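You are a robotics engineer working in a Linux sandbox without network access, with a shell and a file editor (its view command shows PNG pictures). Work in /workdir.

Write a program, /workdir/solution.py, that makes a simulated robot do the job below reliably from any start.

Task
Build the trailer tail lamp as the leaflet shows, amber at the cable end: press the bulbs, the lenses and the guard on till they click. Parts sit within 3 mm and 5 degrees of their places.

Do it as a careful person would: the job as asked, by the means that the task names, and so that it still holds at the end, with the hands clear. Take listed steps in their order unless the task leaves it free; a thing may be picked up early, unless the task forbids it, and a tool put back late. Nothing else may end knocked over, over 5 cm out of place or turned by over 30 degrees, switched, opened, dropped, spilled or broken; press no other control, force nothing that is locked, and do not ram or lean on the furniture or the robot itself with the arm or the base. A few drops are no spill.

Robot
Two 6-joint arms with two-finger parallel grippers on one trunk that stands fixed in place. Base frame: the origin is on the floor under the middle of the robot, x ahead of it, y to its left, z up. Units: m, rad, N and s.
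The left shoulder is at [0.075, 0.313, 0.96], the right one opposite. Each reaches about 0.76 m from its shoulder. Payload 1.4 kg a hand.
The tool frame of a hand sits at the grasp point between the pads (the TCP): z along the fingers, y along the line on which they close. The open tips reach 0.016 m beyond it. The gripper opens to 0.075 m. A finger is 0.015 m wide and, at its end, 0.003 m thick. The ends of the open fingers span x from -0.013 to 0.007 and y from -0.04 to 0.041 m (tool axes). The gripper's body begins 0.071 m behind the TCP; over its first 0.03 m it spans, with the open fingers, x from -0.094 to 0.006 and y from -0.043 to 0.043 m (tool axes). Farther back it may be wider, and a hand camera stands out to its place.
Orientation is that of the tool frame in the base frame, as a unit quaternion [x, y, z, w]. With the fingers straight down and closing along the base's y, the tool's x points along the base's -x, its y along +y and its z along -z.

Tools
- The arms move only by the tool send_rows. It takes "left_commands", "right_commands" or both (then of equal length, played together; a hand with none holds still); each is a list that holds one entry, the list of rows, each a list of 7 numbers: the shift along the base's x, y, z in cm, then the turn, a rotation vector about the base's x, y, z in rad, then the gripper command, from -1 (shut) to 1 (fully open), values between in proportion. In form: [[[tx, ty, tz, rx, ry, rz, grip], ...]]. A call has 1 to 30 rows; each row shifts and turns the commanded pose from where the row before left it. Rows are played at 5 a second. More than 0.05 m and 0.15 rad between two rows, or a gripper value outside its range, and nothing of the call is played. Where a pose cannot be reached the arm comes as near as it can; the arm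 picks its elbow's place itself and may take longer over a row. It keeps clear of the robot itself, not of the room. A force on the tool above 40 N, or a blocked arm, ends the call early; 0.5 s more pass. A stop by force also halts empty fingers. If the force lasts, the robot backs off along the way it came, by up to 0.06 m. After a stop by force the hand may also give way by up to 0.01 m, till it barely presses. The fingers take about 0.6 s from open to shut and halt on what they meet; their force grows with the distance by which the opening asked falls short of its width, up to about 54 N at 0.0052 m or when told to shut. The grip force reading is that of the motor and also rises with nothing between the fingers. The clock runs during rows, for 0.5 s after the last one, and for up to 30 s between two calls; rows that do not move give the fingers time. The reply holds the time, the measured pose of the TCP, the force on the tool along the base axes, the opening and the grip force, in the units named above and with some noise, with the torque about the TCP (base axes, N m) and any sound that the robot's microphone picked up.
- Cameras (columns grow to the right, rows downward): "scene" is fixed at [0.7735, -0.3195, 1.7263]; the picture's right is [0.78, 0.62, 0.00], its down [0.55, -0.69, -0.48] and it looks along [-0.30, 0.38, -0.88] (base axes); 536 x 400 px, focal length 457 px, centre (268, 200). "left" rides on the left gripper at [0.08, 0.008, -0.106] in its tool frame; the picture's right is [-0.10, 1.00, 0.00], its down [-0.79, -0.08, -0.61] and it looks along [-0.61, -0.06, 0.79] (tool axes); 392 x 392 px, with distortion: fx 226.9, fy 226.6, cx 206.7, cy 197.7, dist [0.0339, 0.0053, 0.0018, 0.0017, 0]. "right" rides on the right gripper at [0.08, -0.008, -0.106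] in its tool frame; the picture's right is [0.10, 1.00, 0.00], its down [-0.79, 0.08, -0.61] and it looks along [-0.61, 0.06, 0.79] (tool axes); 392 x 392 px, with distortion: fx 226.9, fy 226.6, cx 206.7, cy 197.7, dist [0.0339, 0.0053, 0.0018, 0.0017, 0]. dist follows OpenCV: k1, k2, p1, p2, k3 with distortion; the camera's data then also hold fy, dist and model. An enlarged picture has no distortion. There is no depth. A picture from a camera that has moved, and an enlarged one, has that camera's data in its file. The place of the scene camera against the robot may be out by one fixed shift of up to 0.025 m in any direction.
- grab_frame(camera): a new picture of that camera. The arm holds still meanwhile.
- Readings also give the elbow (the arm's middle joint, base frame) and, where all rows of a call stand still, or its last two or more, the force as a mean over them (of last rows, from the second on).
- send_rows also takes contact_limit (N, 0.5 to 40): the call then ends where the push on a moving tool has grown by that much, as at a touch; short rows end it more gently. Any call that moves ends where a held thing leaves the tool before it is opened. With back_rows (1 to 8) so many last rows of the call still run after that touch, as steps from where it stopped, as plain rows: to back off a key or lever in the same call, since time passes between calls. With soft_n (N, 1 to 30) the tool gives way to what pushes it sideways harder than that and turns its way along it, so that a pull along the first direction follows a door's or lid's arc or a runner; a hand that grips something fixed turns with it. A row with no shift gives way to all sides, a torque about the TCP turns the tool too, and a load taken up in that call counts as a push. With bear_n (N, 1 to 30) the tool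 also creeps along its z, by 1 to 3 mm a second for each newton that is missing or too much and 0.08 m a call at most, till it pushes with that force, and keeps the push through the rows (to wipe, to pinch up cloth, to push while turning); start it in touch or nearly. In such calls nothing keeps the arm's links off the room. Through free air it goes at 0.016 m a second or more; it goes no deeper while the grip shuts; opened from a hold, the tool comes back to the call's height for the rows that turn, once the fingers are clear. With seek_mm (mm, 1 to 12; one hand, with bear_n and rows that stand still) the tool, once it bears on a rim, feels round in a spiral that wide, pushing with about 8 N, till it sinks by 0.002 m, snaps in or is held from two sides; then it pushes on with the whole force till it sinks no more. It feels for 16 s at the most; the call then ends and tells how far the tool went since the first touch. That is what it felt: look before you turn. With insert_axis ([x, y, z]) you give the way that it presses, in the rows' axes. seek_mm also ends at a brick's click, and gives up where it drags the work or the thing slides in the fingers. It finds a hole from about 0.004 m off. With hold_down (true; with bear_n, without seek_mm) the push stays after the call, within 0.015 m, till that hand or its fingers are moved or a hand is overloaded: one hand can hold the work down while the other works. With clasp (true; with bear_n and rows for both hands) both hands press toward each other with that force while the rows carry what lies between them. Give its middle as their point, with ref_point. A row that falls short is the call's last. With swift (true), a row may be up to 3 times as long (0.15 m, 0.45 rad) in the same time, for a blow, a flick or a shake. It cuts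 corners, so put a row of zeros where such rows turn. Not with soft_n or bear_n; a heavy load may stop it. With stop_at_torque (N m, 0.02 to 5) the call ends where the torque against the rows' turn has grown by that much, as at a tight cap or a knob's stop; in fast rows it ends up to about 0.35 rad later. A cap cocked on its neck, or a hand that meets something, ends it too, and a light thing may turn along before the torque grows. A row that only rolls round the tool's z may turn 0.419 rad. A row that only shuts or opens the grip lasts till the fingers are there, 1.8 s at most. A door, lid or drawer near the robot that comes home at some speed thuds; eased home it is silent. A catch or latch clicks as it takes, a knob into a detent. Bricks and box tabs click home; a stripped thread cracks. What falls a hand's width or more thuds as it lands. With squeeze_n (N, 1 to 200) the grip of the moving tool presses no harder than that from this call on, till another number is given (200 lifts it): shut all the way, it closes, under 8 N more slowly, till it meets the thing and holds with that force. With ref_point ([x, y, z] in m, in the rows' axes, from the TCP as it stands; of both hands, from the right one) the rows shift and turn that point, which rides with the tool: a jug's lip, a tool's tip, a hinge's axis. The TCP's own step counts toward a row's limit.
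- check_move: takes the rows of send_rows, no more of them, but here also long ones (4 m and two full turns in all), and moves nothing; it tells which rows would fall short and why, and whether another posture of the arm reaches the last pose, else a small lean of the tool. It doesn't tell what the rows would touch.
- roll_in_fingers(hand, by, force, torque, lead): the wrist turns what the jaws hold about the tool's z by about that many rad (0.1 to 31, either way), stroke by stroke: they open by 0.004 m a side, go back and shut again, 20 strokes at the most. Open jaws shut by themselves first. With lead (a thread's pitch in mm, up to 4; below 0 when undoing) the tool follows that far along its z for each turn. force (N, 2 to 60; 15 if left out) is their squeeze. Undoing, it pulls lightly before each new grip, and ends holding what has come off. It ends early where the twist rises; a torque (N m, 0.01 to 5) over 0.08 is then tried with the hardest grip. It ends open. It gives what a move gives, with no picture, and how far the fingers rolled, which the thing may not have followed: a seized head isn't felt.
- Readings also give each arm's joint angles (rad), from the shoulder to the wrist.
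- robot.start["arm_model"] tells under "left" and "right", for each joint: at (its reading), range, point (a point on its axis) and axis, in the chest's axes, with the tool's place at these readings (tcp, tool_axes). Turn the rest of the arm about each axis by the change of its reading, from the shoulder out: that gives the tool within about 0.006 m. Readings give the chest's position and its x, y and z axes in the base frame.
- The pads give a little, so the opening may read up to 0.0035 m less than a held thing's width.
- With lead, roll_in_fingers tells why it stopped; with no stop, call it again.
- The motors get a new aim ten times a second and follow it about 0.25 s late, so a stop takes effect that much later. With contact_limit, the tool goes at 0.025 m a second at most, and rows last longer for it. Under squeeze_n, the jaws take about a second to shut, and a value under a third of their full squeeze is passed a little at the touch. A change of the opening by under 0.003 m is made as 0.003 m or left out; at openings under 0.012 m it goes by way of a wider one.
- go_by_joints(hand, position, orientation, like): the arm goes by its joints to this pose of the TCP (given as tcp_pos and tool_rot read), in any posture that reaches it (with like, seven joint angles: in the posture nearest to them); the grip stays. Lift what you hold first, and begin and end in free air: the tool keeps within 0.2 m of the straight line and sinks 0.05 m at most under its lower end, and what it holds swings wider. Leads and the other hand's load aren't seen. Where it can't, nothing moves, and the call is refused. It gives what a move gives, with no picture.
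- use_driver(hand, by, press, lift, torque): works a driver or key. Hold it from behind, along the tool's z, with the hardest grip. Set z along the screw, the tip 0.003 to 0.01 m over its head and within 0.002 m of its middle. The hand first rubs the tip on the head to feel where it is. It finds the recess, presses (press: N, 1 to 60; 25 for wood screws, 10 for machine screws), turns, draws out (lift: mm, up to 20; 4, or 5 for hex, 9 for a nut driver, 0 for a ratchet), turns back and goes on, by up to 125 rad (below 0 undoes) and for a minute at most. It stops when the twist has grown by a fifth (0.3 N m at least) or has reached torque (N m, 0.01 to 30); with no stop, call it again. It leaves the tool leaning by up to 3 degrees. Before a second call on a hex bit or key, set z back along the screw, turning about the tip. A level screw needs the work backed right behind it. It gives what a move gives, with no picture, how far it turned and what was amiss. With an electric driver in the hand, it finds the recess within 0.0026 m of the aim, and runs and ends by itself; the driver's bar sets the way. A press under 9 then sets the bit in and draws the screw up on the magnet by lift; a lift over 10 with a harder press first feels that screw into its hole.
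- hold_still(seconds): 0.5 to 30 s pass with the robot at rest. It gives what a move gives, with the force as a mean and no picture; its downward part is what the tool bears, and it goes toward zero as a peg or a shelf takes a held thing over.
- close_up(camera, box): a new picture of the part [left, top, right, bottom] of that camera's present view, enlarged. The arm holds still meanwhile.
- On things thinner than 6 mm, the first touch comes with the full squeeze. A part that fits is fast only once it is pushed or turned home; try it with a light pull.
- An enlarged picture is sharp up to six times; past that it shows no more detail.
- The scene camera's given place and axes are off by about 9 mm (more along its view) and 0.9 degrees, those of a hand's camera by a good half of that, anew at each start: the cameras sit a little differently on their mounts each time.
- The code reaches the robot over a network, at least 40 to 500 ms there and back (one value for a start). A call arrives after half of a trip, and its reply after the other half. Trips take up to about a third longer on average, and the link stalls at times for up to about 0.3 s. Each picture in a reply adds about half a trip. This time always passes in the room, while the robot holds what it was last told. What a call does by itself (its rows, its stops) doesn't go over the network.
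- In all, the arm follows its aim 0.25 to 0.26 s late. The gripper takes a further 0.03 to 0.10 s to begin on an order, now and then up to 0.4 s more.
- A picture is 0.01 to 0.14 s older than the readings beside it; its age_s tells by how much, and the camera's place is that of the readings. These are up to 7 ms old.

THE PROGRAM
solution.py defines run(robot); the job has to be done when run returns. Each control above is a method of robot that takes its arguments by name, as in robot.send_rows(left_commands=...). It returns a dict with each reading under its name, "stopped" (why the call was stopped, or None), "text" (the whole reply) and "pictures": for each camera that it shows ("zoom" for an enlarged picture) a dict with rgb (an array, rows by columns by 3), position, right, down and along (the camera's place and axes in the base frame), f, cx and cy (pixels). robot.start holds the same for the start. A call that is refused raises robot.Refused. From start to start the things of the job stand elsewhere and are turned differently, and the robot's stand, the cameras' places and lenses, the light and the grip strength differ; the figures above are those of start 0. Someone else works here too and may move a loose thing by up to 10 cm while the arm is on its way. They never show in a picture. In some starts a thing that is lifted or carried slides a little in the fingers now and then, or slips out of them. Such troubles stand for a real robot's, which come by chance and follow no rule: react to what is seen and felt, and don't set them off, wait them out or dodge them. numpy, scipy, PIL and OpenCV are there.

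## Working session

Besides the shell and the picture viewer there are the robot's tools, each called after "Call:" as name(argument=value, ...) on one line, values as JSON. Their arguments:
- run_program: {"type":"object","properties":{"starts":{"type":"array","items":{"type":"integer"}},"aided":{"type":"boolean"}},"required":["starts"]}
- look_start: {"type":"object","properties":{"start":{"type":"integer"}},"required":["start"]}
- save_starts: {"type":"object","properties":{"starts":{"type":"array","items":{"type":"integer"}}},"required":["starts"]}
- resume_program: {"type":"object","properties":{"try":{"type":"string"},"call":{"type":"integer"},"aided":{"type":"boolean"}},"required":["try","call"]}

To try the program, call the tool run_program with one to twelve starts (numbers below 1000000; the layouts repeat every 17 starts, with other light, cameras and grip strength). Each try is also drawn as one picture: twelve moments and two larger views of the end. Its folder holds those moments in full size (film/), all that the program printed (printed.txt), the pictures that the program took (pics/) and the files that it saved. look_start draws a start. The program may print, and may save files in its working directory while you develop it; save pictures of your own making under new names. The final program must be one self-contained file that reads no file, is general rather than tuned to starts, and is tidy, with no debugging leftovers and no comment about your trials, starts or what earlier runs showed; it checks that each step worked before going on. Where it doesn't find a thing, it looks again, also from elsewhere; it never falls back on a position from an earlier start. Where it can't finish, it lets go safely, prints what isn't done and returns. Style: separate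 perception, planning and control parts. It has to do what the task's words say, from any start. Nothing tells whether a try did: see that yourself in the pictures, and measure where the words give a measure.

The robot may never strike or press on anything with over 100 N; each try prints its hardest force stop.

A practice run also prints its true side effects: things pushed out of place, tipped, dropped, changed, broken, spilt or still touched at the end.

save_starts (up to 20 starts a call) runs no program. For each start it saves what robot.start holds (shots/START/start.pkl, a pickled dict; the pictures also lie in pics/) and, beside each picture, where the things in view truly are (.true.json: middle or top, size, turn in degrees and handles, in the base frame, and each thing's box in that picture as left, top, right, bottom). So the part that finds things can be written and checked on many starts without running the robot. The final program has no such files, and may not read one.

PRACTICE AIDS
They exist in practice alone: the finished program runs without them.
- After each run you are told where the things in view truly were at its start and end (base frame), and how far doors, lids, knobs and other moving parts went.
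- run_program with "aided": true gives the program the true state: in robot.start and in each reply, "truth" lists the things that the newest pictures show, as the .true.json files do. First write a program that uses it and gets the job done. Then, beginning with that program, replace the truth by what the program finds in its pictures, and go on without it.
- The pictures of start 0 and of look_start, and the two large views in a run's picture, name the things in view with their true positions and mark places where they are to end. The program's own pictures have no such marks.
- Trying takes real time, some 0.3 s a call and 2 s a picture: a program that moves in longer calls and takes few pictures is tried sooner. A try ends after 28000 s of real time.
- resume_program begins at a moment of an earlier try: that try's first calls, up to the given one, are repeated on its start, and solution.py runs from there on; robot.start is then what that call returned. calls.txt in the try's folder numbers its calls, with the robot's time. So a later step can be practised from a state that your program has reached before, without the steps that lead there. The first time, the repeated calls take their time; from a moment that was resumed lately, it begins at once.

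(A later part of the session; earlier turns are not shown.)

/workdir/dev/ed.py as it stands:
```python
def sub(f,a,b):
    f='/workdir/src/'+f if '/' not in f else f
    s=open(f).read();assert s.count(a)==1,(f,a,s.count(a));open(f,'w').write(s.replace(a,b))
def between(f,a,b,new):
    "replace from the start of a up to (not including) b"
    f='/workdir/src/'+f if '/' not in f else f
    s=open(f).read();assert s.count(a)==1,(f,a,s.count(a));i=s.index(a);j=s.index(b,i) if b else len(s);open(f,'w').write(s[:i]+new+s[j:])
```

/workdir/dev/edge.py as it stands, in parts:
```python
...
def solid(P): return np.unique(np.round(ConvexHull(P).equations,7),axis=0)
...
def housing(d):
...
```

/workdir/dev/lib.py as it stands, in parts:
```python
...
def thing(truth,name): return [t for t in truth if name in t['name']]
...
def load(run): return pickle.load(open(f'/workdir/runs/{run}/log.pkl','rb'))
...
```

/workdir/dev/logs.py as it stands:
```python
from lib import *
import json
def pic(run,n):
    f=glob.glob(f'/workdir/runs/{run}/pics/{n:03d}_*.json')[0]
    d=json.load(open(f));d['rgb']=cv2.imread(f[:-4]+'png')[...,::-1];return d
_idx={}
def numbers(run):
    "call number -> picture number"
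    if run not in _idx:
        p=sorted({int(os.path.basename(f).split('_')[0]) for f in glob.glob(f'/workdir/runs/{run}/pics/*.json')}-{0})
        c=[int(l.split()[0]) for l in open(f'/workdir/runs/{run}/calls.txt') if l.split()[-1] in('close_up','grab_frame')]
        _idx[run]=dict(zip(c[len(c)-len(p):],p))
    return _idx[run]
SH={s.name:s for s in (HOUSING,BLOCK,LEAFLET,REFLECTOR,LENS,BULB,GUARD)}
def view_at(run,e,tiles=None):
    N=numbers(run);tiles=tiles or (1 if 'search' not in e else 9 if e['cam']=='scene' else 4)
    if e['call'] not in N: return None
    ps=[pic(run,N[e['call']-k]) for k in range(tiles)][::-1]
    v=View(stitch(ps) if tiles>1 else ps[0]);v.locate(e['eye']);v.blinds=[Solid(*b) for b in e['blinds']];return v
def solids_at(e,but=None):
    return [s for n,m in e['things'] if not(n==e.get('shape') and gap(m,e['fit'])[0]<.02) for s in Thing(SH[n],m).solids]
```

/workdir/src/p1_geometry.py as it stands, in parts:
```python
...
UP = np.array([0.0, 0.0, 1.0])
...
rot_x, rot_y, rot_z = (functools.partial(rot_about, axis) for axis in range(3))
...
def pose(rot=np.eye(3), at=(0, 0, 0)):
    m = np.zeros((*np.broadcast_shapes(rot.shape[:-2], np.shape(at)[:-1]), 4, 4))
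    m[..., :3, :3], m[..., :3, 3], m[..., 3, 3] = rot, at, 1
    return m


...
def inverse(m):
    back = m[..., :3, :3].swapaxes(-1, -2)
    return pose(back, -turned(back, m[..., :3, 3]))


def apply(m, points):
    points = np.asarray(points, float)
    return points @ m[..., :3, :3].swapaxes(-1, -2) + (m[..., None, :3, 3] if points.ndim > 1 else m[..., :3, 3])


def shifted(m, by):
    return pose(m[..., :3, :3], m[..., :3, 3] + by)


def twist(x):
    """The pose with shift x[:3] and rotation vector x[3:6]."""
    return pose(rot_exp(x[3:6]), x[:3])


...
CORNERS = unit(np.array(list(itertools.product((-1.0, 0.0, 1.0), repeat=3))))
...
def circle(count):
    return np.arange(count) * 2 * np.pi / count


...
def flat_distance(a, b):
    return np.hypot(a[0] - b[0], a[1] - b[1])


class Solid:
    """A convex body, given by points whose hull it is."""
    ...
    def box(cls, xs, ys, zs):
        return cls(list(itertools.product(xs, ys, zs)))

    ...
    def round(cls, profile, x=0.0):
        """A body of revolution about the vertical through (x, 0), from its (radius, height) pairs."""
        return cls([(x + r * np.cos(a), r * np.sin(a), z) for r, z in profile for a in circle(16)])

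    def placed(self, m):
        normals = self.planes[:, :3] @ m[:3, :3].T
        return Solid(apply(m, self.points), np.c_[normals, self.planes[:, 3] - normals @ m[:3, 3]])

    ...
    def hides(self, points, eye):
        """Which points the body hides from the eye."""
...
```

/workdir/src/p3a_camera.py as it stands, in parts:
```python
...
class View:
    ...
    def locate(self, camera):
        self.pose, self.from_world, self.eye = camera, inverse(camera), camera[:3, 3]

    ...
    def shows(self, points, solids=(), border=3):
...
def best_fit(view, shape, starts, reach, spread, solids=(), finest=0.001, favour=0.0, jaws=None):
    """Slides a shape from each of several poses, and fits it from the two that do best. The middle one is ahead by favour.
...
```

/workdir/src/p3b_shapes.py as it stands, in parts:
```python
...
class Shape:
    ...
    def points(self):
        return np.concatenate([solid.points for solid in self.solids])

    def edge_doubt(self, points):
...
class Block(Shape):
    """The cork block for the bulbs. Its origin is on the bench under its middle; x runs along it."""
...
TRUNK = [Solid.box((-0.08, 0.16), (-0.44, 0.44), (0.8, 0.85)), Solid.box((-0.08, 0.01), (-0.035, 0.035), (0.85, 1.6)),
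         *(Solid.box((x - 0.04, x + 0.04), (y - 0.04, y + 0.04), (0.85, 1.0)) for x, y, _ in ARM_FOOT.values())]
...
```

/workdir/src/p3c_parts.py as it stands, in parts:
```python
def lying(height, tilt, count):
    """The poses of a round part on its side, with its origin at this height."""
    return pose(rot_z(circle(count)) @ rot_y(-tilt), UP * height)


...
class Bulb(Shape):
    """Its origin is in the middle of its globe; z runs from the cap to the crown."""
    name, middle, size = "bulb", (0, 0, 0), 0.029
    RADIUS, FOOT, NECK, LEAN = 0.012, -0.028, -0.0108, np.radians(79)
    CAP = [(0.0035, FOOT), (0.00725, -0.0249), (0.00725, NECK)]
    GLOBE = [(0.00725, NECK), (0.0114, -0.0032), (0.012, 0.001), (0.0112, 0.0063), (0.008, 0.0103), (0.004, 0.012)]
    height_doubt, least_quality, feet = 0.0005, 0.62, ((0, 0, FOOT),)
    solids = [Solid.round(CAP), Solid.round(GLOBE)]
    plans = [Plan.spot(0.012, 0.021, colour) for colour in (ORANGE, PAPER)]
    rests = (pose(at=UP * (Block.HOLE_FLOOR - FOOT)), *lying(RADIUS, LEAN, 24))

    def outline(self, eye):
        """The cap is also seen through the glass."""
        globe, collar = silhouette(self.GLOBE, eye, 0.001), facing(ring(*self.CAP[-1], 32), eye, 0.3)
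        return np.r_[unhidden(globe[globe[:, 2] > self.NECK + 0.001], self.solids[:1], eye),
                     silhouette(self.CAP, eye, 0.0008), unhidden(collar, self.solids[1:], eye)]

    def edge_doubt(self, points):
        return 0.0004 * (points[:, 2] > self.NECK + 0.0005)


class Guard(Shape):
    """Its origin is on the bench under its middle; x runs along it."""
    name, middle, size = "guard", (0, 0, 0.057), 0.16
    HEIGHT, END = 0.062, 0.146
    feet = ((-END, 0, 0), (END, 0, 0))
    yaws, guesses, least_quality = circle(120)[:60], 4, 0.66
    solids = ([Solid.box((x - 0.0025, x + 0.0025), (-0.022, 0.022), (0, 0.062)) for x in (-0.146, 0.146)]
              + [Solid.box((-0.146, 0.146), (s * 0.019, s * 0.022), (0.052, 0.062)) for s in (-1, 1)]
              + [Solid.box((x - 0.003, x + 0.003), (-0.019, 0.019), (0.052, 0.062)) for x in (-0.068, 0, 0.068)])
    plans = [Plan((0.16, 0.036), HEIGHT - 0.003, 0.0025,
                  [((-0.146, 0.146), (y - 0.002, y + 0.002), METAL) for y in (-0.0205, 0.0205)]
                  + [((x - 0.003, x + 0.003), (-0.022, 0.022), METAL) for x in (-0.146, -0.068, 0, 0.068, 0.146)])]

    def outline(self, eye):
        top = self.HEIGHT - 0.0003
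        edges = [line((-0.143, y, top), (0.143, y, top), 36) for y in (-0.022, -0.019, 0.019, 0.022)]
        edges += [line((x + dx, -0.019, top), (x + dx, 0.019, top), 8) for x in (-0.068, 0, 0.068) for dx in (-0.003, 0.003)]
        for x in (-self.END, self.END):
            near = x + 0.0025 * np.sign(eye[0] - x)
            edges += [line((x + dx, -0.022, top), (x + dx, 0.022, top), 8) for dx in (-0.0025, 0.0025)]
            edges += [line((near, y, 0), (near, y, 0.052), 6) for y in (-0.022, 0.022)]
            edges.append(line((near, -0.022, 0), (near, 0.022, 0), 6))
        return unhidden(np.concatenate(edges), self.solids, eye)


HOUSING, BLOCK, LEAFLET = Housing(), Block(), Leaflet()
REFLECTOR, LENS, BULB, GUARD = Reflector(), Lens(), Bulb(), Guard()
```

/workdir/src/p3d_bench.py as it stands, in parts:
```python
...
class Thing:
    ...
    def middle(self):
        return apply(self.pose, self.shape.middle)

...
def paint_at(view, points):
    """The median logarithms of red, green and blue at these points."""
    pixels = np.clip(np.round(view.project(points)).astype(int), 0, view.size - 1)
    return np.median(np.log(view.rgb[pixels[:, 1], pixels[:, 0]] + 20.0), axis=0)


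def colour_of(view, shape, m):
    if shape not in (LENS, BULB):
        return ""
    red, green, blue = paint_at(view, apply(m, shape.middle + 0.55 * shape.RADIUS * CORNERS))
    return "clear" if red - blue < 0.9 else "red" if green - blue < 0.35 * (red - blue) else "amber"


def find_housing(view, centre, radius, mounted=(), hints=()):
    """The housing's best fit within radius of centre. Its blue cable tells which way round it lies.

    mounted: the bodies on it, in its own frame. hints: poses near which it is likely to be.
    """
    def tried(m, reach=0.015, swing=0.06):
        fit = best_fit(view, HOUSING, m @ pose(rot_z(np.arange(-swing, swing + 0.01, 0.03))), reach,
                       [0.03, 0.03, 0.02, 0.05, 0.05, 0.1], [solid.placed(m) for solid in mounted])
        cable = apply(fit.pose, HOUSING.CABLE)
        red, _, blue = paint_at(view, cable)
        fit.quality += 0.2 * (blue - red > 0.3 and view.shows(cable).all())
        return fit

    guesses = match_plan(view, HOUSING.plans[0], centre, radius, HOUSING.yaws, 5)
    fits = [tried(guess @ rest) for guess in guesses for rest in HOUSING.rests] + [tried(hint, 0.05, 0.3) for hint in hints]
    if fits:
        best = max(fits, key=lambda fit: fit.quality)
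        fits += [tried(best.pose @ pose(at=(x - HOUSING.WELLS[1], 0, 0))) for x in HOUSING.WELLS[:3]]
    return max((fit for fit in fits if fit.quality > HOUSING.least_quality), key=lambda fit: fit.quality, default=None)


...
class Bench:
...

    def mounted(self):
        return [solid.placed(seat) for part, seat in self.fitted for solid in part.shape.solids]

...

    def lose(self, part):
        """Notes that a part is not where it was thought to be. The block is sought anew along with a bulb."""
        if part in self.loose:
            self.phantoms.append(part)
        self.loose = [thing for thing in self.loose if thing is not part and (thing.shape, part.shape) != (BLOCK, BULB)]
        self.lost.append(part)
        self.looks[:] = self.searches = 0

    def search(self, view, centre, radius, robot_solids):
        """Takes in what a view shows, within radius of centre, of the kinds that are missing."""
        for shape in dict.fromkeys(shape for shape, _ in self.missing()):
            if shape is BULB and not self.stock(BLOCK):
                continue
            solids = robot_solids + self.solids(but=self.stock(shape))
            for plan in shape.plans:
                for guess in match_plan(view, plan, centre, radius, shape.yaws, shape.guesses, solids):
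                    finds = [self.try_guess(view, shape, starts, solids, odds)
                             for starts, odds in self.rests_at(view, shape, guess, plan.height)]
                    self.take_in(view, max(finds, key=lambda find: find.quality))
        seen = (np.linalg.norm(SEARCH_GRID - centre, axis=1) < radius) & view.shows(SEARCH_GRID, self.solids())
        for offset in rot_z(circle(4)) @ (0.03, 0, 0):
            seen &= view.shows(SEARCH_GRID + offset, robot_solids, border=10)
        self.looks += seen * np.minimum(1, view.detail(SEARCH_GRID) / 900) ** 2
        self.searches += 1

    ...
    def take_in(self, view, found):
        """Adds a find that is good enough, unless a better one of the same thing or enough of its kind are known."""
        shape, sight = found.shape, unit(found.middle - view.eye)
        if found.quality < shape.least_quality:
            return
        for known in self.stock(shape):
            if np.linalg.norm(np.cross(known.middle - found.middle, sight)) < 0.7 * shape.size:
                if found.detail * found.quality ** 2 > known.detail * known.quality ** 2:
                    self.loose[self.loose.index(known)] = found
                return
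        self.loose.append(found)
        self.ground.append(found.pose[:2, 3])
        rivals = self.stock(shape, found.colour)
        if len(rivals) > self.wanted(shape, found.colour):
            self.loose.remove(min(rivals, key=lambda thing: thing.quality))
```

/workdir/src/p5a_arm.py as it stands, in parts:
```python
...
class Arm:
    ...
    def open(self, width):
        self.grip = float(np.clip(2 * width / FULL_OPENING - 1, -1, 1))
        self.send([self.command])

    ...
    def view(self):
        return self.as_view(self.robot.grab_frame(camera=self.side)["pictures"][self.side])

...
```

```bash
paste /tmp/a /tmp/b | sed -E 's/ +/ /g' | cut -c1-120
```

```text
028_start34	028_start34
 749* 0.88 y0.1 [0. 0. 0. 0.]	 749* 0.89 y-0.0 [0. 0. 0. 0.]
 752 0.91 y0.3 [ 0. -0.2 0.1 -0.1]	 752 0.88 y0.3 [-0.3 0. 0. -0.2]
 756 0.89 y0.2 [ 0.2 -0.5 0.1 0.2]	 756 0.90 y0.2 [ 0. -0.3 0.2 0.1]
 759 0.89 y0.3 [-0.1 -0.3 0.3 -0. ]	 759 0.89 y0.3 [-0.2 -0.2 0.4 -0. ]
028_start37	028_start37
 632* 0.81 y-0.2 [0. 0. 0. 0.]	 632* 0.87 y-0.1 [0. 0. 0. 0.]
 635 0.84 y-0.2 [ 0.9 -0.8 -0. 0.4]	 635 0.86 y-0.2 [ 0.2 -0.2 -0.2 0.3]
 638 0.91 y-0.2 [ 0.7 -0.6 -0. 0.4]	 638 0.91 y-0.2 [ 0.5 -0.5 -0.1 0.4]
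 640 0.97 y-0.1 [ 0.6 -0.1 0.2 -0.3]	 640 0.98 y-0.1 [ 0.7 -0.1 0.3 -0.3]
028_start39	028_start39
 681* 0.95 y-0.0 [0. 0. 0. 0.]	 681* 0.96 y-0.0 [0. 0. 0. 0.]
 684 0.96 y-0.0 [ 0.3 0. -0.3 -0.1]	 684 0.96 y-0.1 [ 0.2 -0. -0.3 0.1]
 688 0.97 y-0.1 [ 0.5 0.2 -0.6 -0. ]	 688 0.97 y-0.1 [ 0.4 0.1 -0.5 0. ]
 691 0.91 y-0.1 [ 0.6 0.5 -0.5 -0.6]	 691 0.93 y-0.1 [ 0.5 0.5 -0.5 -0.6]
028_start40	028_start40
 610* 0.94 y0.0 [0. 0. 0. 0.]	 610* 0.93 y0.0 [0. 0. 0. 0.]
 613 0.96 y-0.0 [-0.1 -0. 0. 0.1]	 613 0.93 y-0.0 [-0. -0.1 -0. 0.2]
 616 0.97 y-0.0 [-0.2 -0.1 0. 0.3]	 616 0.95 y-0.0 [-0. -0.2 0. 0.3]
 618 0.93 y-0.0 [ 0.2 -0.7 -0.2 0.7]	 618 0.93 y-0.1 [ 0.3 -0.8 -0.2 0.8]
030_start35	030_start35
 660 0.93 y0.2 [0. 0. 0. 0.]	 660 0.93 y0.2 [0. 0. 0. 0.]
 663 0.89 y0.3 [-0.1 -0.1 0.1 0.2]	 663 0.88 y0.3 [-0.2 -0. 0.2 0.2]
 666 0.93 y0.3 [-0.2 -0.1 0.5 0. ]	 666 0.94 y0.3 [-0.2 -0. 0.5 -0. ]
 668 0.93 y0.3 [-0.2 -0.4 0.6 0.2]	 668 0.94 y0.4 [-0.2 -0.3 0.7 0.1]
030_start38	030_start38
 601 0.84 y0.1 [0. 0. 0. 0.]	 601 0.90 y0.1 [0. 0. 0. 0.]
 604 0.86 y0.1 [ 0.1 0. 0. -0.1]	 604 0.89 y0.2 [ 0.1 0.1 -0. -0. ]
 607 0.91 y0.1 [ 0. 0.3 0.1 -0.1]	 607 0.94 y0.1 [ 0.1 0.2 0. -0.1]
 609 0.98 y0.2 [ 0.2 0.2 0.3 -0.4]	 609 0.99 y0.2 [ 0.5 0. 0.3 -0.3]
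030_start44	030_start44
 604 0.89 y0.3 [0. 0. 0. 0.]	 604 0.92 y0.2 [0. 0. 0. 0.]
 607 0.90 y0.1 [ 0.1 -0.7 -0.1 0.6]	 607 0.88 y0.2 [ 0.1 -0.4 0.1 0.3]
 610 0.88 y0.3 [ 0.2 -0.4 0.2 0.4]	 610 0.87 y0.2 [ 0.2 -0.3 0.2 0.3]
 612 0.90 y0.3 [-0.4 0.6 -0.2 -0.7]	 612 0.92 y0.3 [-0.4 0.8 0.1 -0.9]
030_start45	030_start45
 625 0.88 y0.2 [0. 0. 0. 0.]	 625 0.89 y0.2 [0. 0. 0. 0.]
 628 0.90 y0.1 [ 0.5 -0.4 -0.7 0.5]	 628 0.87 y0.0 [ 0.4 -0.5 -0.5 0.5]
 631 0.91 y0.1 [3.1 5.7 1.2 7.4]	 631 0.66 y2.5 [3.3 1.7 2.2 2.6]
 634 0.89 y0.0 [3.2 5.7 1. 7.8]	 634 0.88 y0.1 [3.1 5.9 1.6 7.2]
 641 0.83 y-0.1 [4. 7.1 0.8 5.6]	 641 0.84 y0.0 [3.3 7.9 1.4 5. ]
 645 0.89 y-0.0 [3.6 7.7 0.9 5.4]	 645 0.90 y0.0 [3.4 7.9 1.5 4.9]
 650 0.94 y-0.1 [5.8 8.3 2.9 3.5]	 650 0.92 y-0.2 [5.8 8.3 3.2 3.3]
 653 0.93 y-0.0 [6.1 8.2 3.1 3.4]	 653 0.93 y-0.1 [6. 8.4 3.6 3. ]
 660 0.86 y-0.1 [4.5 7.4 1.4 2.7]	 660 0.90 y-0.1 [4.3 7.5 1.9 2.3]
030_start48	030_start48
 838 0.84 y0.3 [0. 0. 0. 0.]	 838 0.89 y0.2 [0. 0. 0. 0.]
 841 0.87 y0.5 [-1.1 0.9 -0.6 0.2]	 841 0.83 y0.4 [-1.1 1. -0.2 -0.1]
 848 0.84 y0.5 [-1.2 0.2 -0.7 1. ]	 848 0.85 y0.4 [-1.2 0.4 -0. 0.5]
 853 0.77 y0.4 [-1.1 -0.4 -0.6 1.4]	 853 0.81 y0.4 [-1.1 -0.1 0.2 0.7]
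030_start49	030_start49
 1311 0.84 y-0.3 [0. 0. 0. 0.]	 1311 0.83 y-0.3 [0. 0. 0. 0.]
 1315 0.78 y-0.4 [-0.6 -1.1 -1.1 -0. ]	 1315 0.78 y-0.4 [-0.2 -1.3 -1. 0. ]
 1317 0.74 y-0.2 [-1.7 -0. -0.4 -0.2]	 1317 0.75 y-0.1 [-1. -0.3 -0.6 -0.4]
 1320 0.79 y-0.1 [-2. -0.5 -0.4 0.2]	 1320 0.76 y-0.1 [-1.6 -0.8 -0.5 0.3]
```

```bash
cd /workdir/dev; export OMP_NUM_THREADS=1; python3 - <<'E'
from logs import *
from collections import defaultdict
D=defaultdict(list)
for run in sorted(os.path.basename(p) for p in glob.glob('/workdir/runs/0[23][08]_*')):
    if run<'028': continue
    for e in load(run):
        if e.get('held') and e['shape']!='housing' and e['support']>.8:
            D[e['shape']].append(1000*apply(inverse(e['tcp'])@e['fit'],SH[e['shape']].middle)[1])
for k,v in D.items(): print(k,len(v),np.percentile(v,[1,5,25,50,75,95,99]).round(2))
# settle statistics: force when the hand stays high in free air
import re
rows=[]
for p in glob.glob('/workdir/runs/0[23][08]_*/trace.txt'):
    if p.split('/')[3]<'028': continue
    for l in open(p):
        if ' miss ' in l[:14] and ' v ' not in l:
            it=re.findall(r'([\d.]+)/(-?[\d.]+)(?:\((-?\d+),(-?\d+),(-?\d+)N\))?',l)
            for k,(s,a,x,y,z) in enumerate(it):
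                if z and int(z)>=7 and float(a)>3: rows.append((p.split('/')[3],l.split()[0],k,a,z))
print(len(rows));print(' '.join('%s:%s#%d %s/%sN;'%(r[0][-2:],*r[1:]) for r in rows))
E
```

```text
reflector 211 [-0.33 -0.31 -0.2   0.    0.22  0.37  0.78]
bulb 292 [-7.42 -0.37 -0.2  -0.02  0.12  0.42  7.03]
lens 107 [-0.62 -0.38 -0.15  0.    0.2   0.3   0.41]
guard 45 [-3.13 -3.1  -0.23  0.01  0.26  0.41  0.52]
16
50:81#5 3.5/9N; 50:150#0 18.5/10N; 50:150#1 17.5/19N; 50:150#2 17.1/21N; 50:150#3 16.5/26N; 50:150#4 15.6/28N; 50:150#5 14.8/29N; 50:150#6 14.3/29N; 50:150#7 14.1/30N; 50:150#8 14.0/29N; 50:150#9 13.7/31N; 34:284#0 3.6/7N; 34:666#6 7.8/8N; 34:666#7 7.6/9N; 34:666#8 7.2/8N; 34:666#9 7.2/10N;
```

```bash
cd /workdir/dev; cat > e2.py <<'E'
from ed import *
# ---- shapes
f='p3b_shapes.py'
sub(f,'''        return np.concatenate([solid.points for solid in self.solids])
''','''        return np.concatenate([solid.points for solid in self.bulk])

    @property
    def bulk(self):
        """The room that a hand has to keep out of."""
        return self.solids
''')
f='p3c_parts.py'
sub(f,'''    rests = (pose(at=UP * (Block.HOLE_FLOOR - FOOT)), *lying(RADIUS, LEAN, 24))
''','''    rests = (pose(at=UP * (Block.HOLE_FLOOR - FOOT)), *lying(RADIUS, LEAN, 24))
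    falls = (lying(RADIUS, np.radians(112), 24), lying(RADIUS, np.radians(135), 24))    # with the cap up on an edge
''')
sub(f,'''for x in (-0.068, 0, 0.068)])
''','''for x in (-0.068, 0, 0.068)])
    bulk = [Solid.box((x, x + 0.033), (-0.022, 0.022), (0, 0.062)) for x in np.linspace(-0.1485, 0.1155, 9)]
''')
# ---- bench
f='p3d_bench.py'
sub(f,'''    red, green, blue = paint_at(view, apply(m, shape.middle + 0.55 * shape.RADIUS * CORNERS))
''','''    points = apply(m, shape.middle + 0.55 * shape.RADIUS * CORNERS)
    if shape is BULB:   # its brass cap may stand before the glass, or shine through it
        points = np.r_[points, apply(m, 0.85 * shape.RADIUS * CORNERS)]
        points = points[~shape.solids[0].placed(m).hides(1.5 * points - 0.5 * view.eye, view.eye)]
    red, green, blue = paint_at(view, points)
''')
sub(f,"for x in HOUSING.WELLS[:3]]","for x in np.add.outer(HOUSING.WELLS[:3], (0, 0)).ravel()]")
between(f,"        fits += [tried(best.pose @","    return max((fit for fit in fits","""        fits += [tried(best.pose @ pose(at=(wells * np.diff(HOUSING.WELLS)[0], 0, 0))) for wells in range(-3, 4)]
""")
sub(f,'''    def mounted(self):''','''    def bulk(self, but=()):
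        return [solid.placed(thing.pose) for thing in self.things(but) for solid in thing.shape.bulk]

    def parts_near(self, point, distance):
        return [thing for thing in self.loose if thing.shape not in (LEAFLET, BLOCK)
                and flat_distance(apply(thing.pose, thing.shape.points), point).min() < distance]

    def beyond_ground(self, points):
        """How far points are outside the part of the bench on which things have been seen to lie."""
        hull = ConvexHull([self.housing.middle[:2], *self.ground], qhull_options="QJ").equations
        return (points[..., :2] @ hull[:, :2].T + hull[:, 2]).max(-1)

    def mounted(self):''')
between(f,'    def lose(self, part):','        self.loose = [thing for thing in self.loose if thing is not','''    def lose(self, part, refuted=False):
        """Notes that a part has to be found anew. The block is sought anew along with a bulb."""
        if refuted:
            self.phantoms.append(part)
''')
sub(f,'''    def search(self, view, centre''','''    def check(self, view, parts, robot_solids):
        """Loses those of the parts that a view should show and does not; tells whether there were any."""
        gone = []
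        for part in parts:
            solids = robot_solids + self.solids(but=[part])
            if view.shows(apply(part.pose, part.shape.points), solids).mean() > (0.35 if part.shape is GUARD else 0.8):
                starts = pose(rot_z(np.linspace(-0.04, 0.04, 3)) @ part.pose[:3, :3], part.pose[:3, 3])
                if best_fit(view, part.shape, starts, 0.015, [0.01] * 3 + [0.02, 0.02, 0.1], solids).support < 0.45:
                    gone.append(part)
        for part in gone:
            self.lose(part)
        return bool(gone)

    def search(self, view, centre''')
sub(f,"        self.ground.append(found.pose[:2, 3])\n","        self.ground += list(apply(found.pose, shape.feet)[:, :2])\n")
E
python3 e2.py; grep -n "def flat_distance" -A3 ../src/p1_geometry.py; grep -n "def unit" -A3 ../src/p1_geometry.py; export OMP_NUM_THREADS=1; cat > t52.py <<'E'
from logs import *
from collections import defaultdict
rng=np.random.default_rng(0)
P=defaultdict(list);N=defaultdict(list)
for run in sorted(os.path.basename(p) for p in glob.glob('/workdir/runs/0[23][08]_*')):
    if run<'028' or run[-2:] in('50','36','49','47','42'): continue
    es=[e for e in load(run) if e.get('shape')=='housing' and e['call']>95][::3]
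    for e in es:
        v=view_at(run,e)
        if v is None: continue
        v.locate(e['eye'])
        things=[Thing(SH[n],m) for n,m in e['things']]
        for t in things:
            if t.shape in(HOUSING,BLOCK,LEAFLET) or t.pose[2,3]>.765 or abs(t.pose[2,3]-.758)<.001 or abs(t.pose[2,3]-.762)<.001: continue
            if flat_distance(apply(t.pose,t.shape.points),e['tcp'][:3,3]).min()>.22: continue
            S=TRUNK+[s for o in things if o is not t for s in o.solids]
            for D,m in((P,t.pose),(N,shifted(t.pose,rot_z(rng.uniform(0,6.3))@(.06,0,0)))):
                if v.shows(apply(m,t.shape.points),S).mean()>(.35 if t.shape is GUARD else .8):
                    st=pose(rot_z(np.linspace(-.04,.04,3))@m[:3,:3],m[:3,3])
                    f=best_fit(v,t.shape,st,.015,[.01]*3+[.02,.02,.1],S)
                    D[t.shape.name].append((f.support,run[-2:],e['call']))
for k in P:
    print(k,len(P[k]),np.percentile([x[0] for x in P[k]],[0,2,5,10,25,50]).round(2),'null',len(N[k]),np.percentile([x[0] for x in N[k]],[25,50,75,90]).round(2),[(round(float(a),2),b,c) for a,b,c in sorted(P[k])[:5]])
E
python3 t52.py
```

```text
102:def flat_distance(a, b):
103-    return np.hypot(a[0] - b[0], a[1] - b[1])
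104-
105-
74:def unit(v):
75-    return v / (np.linalg.norm(v, axis=-1, keepdims=True) + 1e-12)
76-
77-
bulb 5 [0.77 0.77 0.78 0.79 0.83 0.86] null 2 [0.29 0.34 0.38 0.41] [(0.77, '34', 244), (0.83, '46', 99), (0.86, '48', 111), (0.89, '48', 111), (0.98, '34', 244)]
guard 1 [0.89 0.89 0.89 0.89 0.89 0.89] null 1 [0.75 0.75 0.75 0.75] [(0.89, '34', 457)]
```

```bash
cd /workdir/dev; export OMP_NUM_THREADS=1; python3 - <<'E'
from ed import *
sub('p1_geometry.py','    return np.hypot(a[0] - b[0], a[1] - b[1])','    return np.linalg.norm(a[..., :2] - b[..., :2], axis=-1)')
E
grep -n "flat_distance" ../src/*.py | cut -c1-140; python3 t52.py
```

```text
../src/p1_geometry.py:102:def flat_distance(a, b):
../src/p3d_bench.py:110:                and flat_distance(apply(thing.pose, thing.shape.points), point).min() < distance]
../src/p5a_arm.py:116:        reach = flat_distance(goal[:3, 3], ARM_FOOT[self.side])
../src/p6_job.py:30:        for arm in sorted(scout.arms.values(), key=lambda arm: flat_distance(ARM_FOOT[arm.side], scout.bench.housing.mid
guard 64 [0.52 0.55 0.61 0.66 0.79 0.87] null 58 [0.31 0.41 0.56 0.65] [(0.52, '34', 668), (0.55, '37', 593), (0.57, '34', 633), (0.61, '41', 126), (0.62, '44', 96)]
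lens 40 [0.31 0.35 0.44 0.66 0.76 0.86] null 38 [0.29 0.38 0.42 0.49] [(0.31, '45', 214), (0.36, '37', 106), (0.44, '35', 168), (0.48, '40', 151), (0.68, '34', 409)]
bulb 36 [0.29 0.55 0.7  0.74 0.83 0.88] null 15 [0.13 0.2  0.24 0.33] [(0.29, '41', 126), (0.66, '34', 105), (0.71, '44', 96), (0.72, '34', 301), (0.76, '44', 136)]
```

```bash
cd /workdir/dev; export OMP_NUM_THREADS=1; cat > t53.py <<'E'
from logs import *
rng=np.random.default_rng(0)
P=[];N=[]
for run in sorted(os.path.basename(p) for p in glob.glob('/workdir/runs/0[23][08]_*')):
    if run<'028': continue
    e=[e for e in load(run) if e['cam']=='scene'][0];v=view_at(run,e)
    things=[Thing(SH[n],m) for n,m in e['things']]
    for t in things:
        if t.shape is not GUARD: continue
        S=TRUNK+[s for o in things if o is not t for s in o.solids]
        for D,m in[(P,t.pose@twist(rng.normal(0,1,6)*[.004,.004,0,0,0,.01])) for _ in range(3)]+[(N,t.pose@pose(rot_z(rng.normal(0,.1)),rot_z(a)@(rng.uniform(.03,.1),0,0))) for a in circle(12)]:
            t0=time.process_time()
            f=best_fit(v,GUARD,pose(rot_z(np.linspace(-.03,.03,3))@m[:3,:3],m[:3,3]),.012,[.01]*3+[.02,.02,.1],S)
            D.append((f.support,f.quality,*(inverse(t.pose)@m)[:2,3]))
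P=np.array(P);N=np.array(N);print(time.process_time()-t0)
for k in(0,1):print(np.percentile(P[:,k],[0,5,25,50]).round(2),'across',np.percentile(N[np.abs(N[:,3])>.02,k],[25,50,75,90,97]).round(2),'along',np.percentile(N[np.abs(N[:,3])<.02,k],[25,50,75,90,97]).round(2))
E
python3 t53.py; python3 - <<'E'
from logs import *
for r in('030_start50','030_start45'):
    d=pic(r,1);print(d['rgb'].shape,d['f'])
E
```

```text
Traceback (most recent call last):
  File "/workdir/dev/t53.py", line 6, in <module>
    e=[e for e in load(run) if e['cam']=='scene'][0];v=view_at(run,e)
      ~~~~~~~~~~~~~~~~~~~~~~~~~~~~~~~~~~~~~~~~~~~^^^
IndexError: list index out of range
Traceback (most recent call last):
  File "<stdin>", line 3, in <module>
  File "/workdir/dev/logs.py", line 4, in pic
    f=glob.glob(f'/workdir/runs/{run}/pics/{n:03d}_*.json')[0]
      ~~~~~~~~~~~~~~~~~~~~~~~~~~~~~~~~~~~~~~~~~~~~~~~~~~~~~^^^
IndexError: list index out of range
```

```bash
cd /workdir/dev; export OMP_NUM_THREADS=1; sed -i "s/    e=\[e for e in load(run) if e\['cam'\]=='scene'\]\[0\];v=view_at(run,e)/    e=[e for e in load(run) if e['cam']=='scene']\n    if not e: continue\n    e=e[0];v=view_at(run,e)/" t53.py; python3 t53.py; python3 - <<'E'
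from logs import *
for r in('030_start50','030_start45'):
    d=pic(r,numbers(r)[12]);print(d['rgb'].shape,d['f'])
E
```

```text
0.09583085700000282
[0.82 0.82 0.89 0.92] across [0.18 0.23 0.29 0.35 0.41] along [0.33 0.43 0.58 0.6  0.64]
[0.85 0.85 0.87 0.9 ] across [0.18 0.23 0.28 0.32 0.42] along [0.36 0.45 0.54 0.57 0.59]
(400, 536, 3) 1627.2
(400, 536, 3) 1515.1
```

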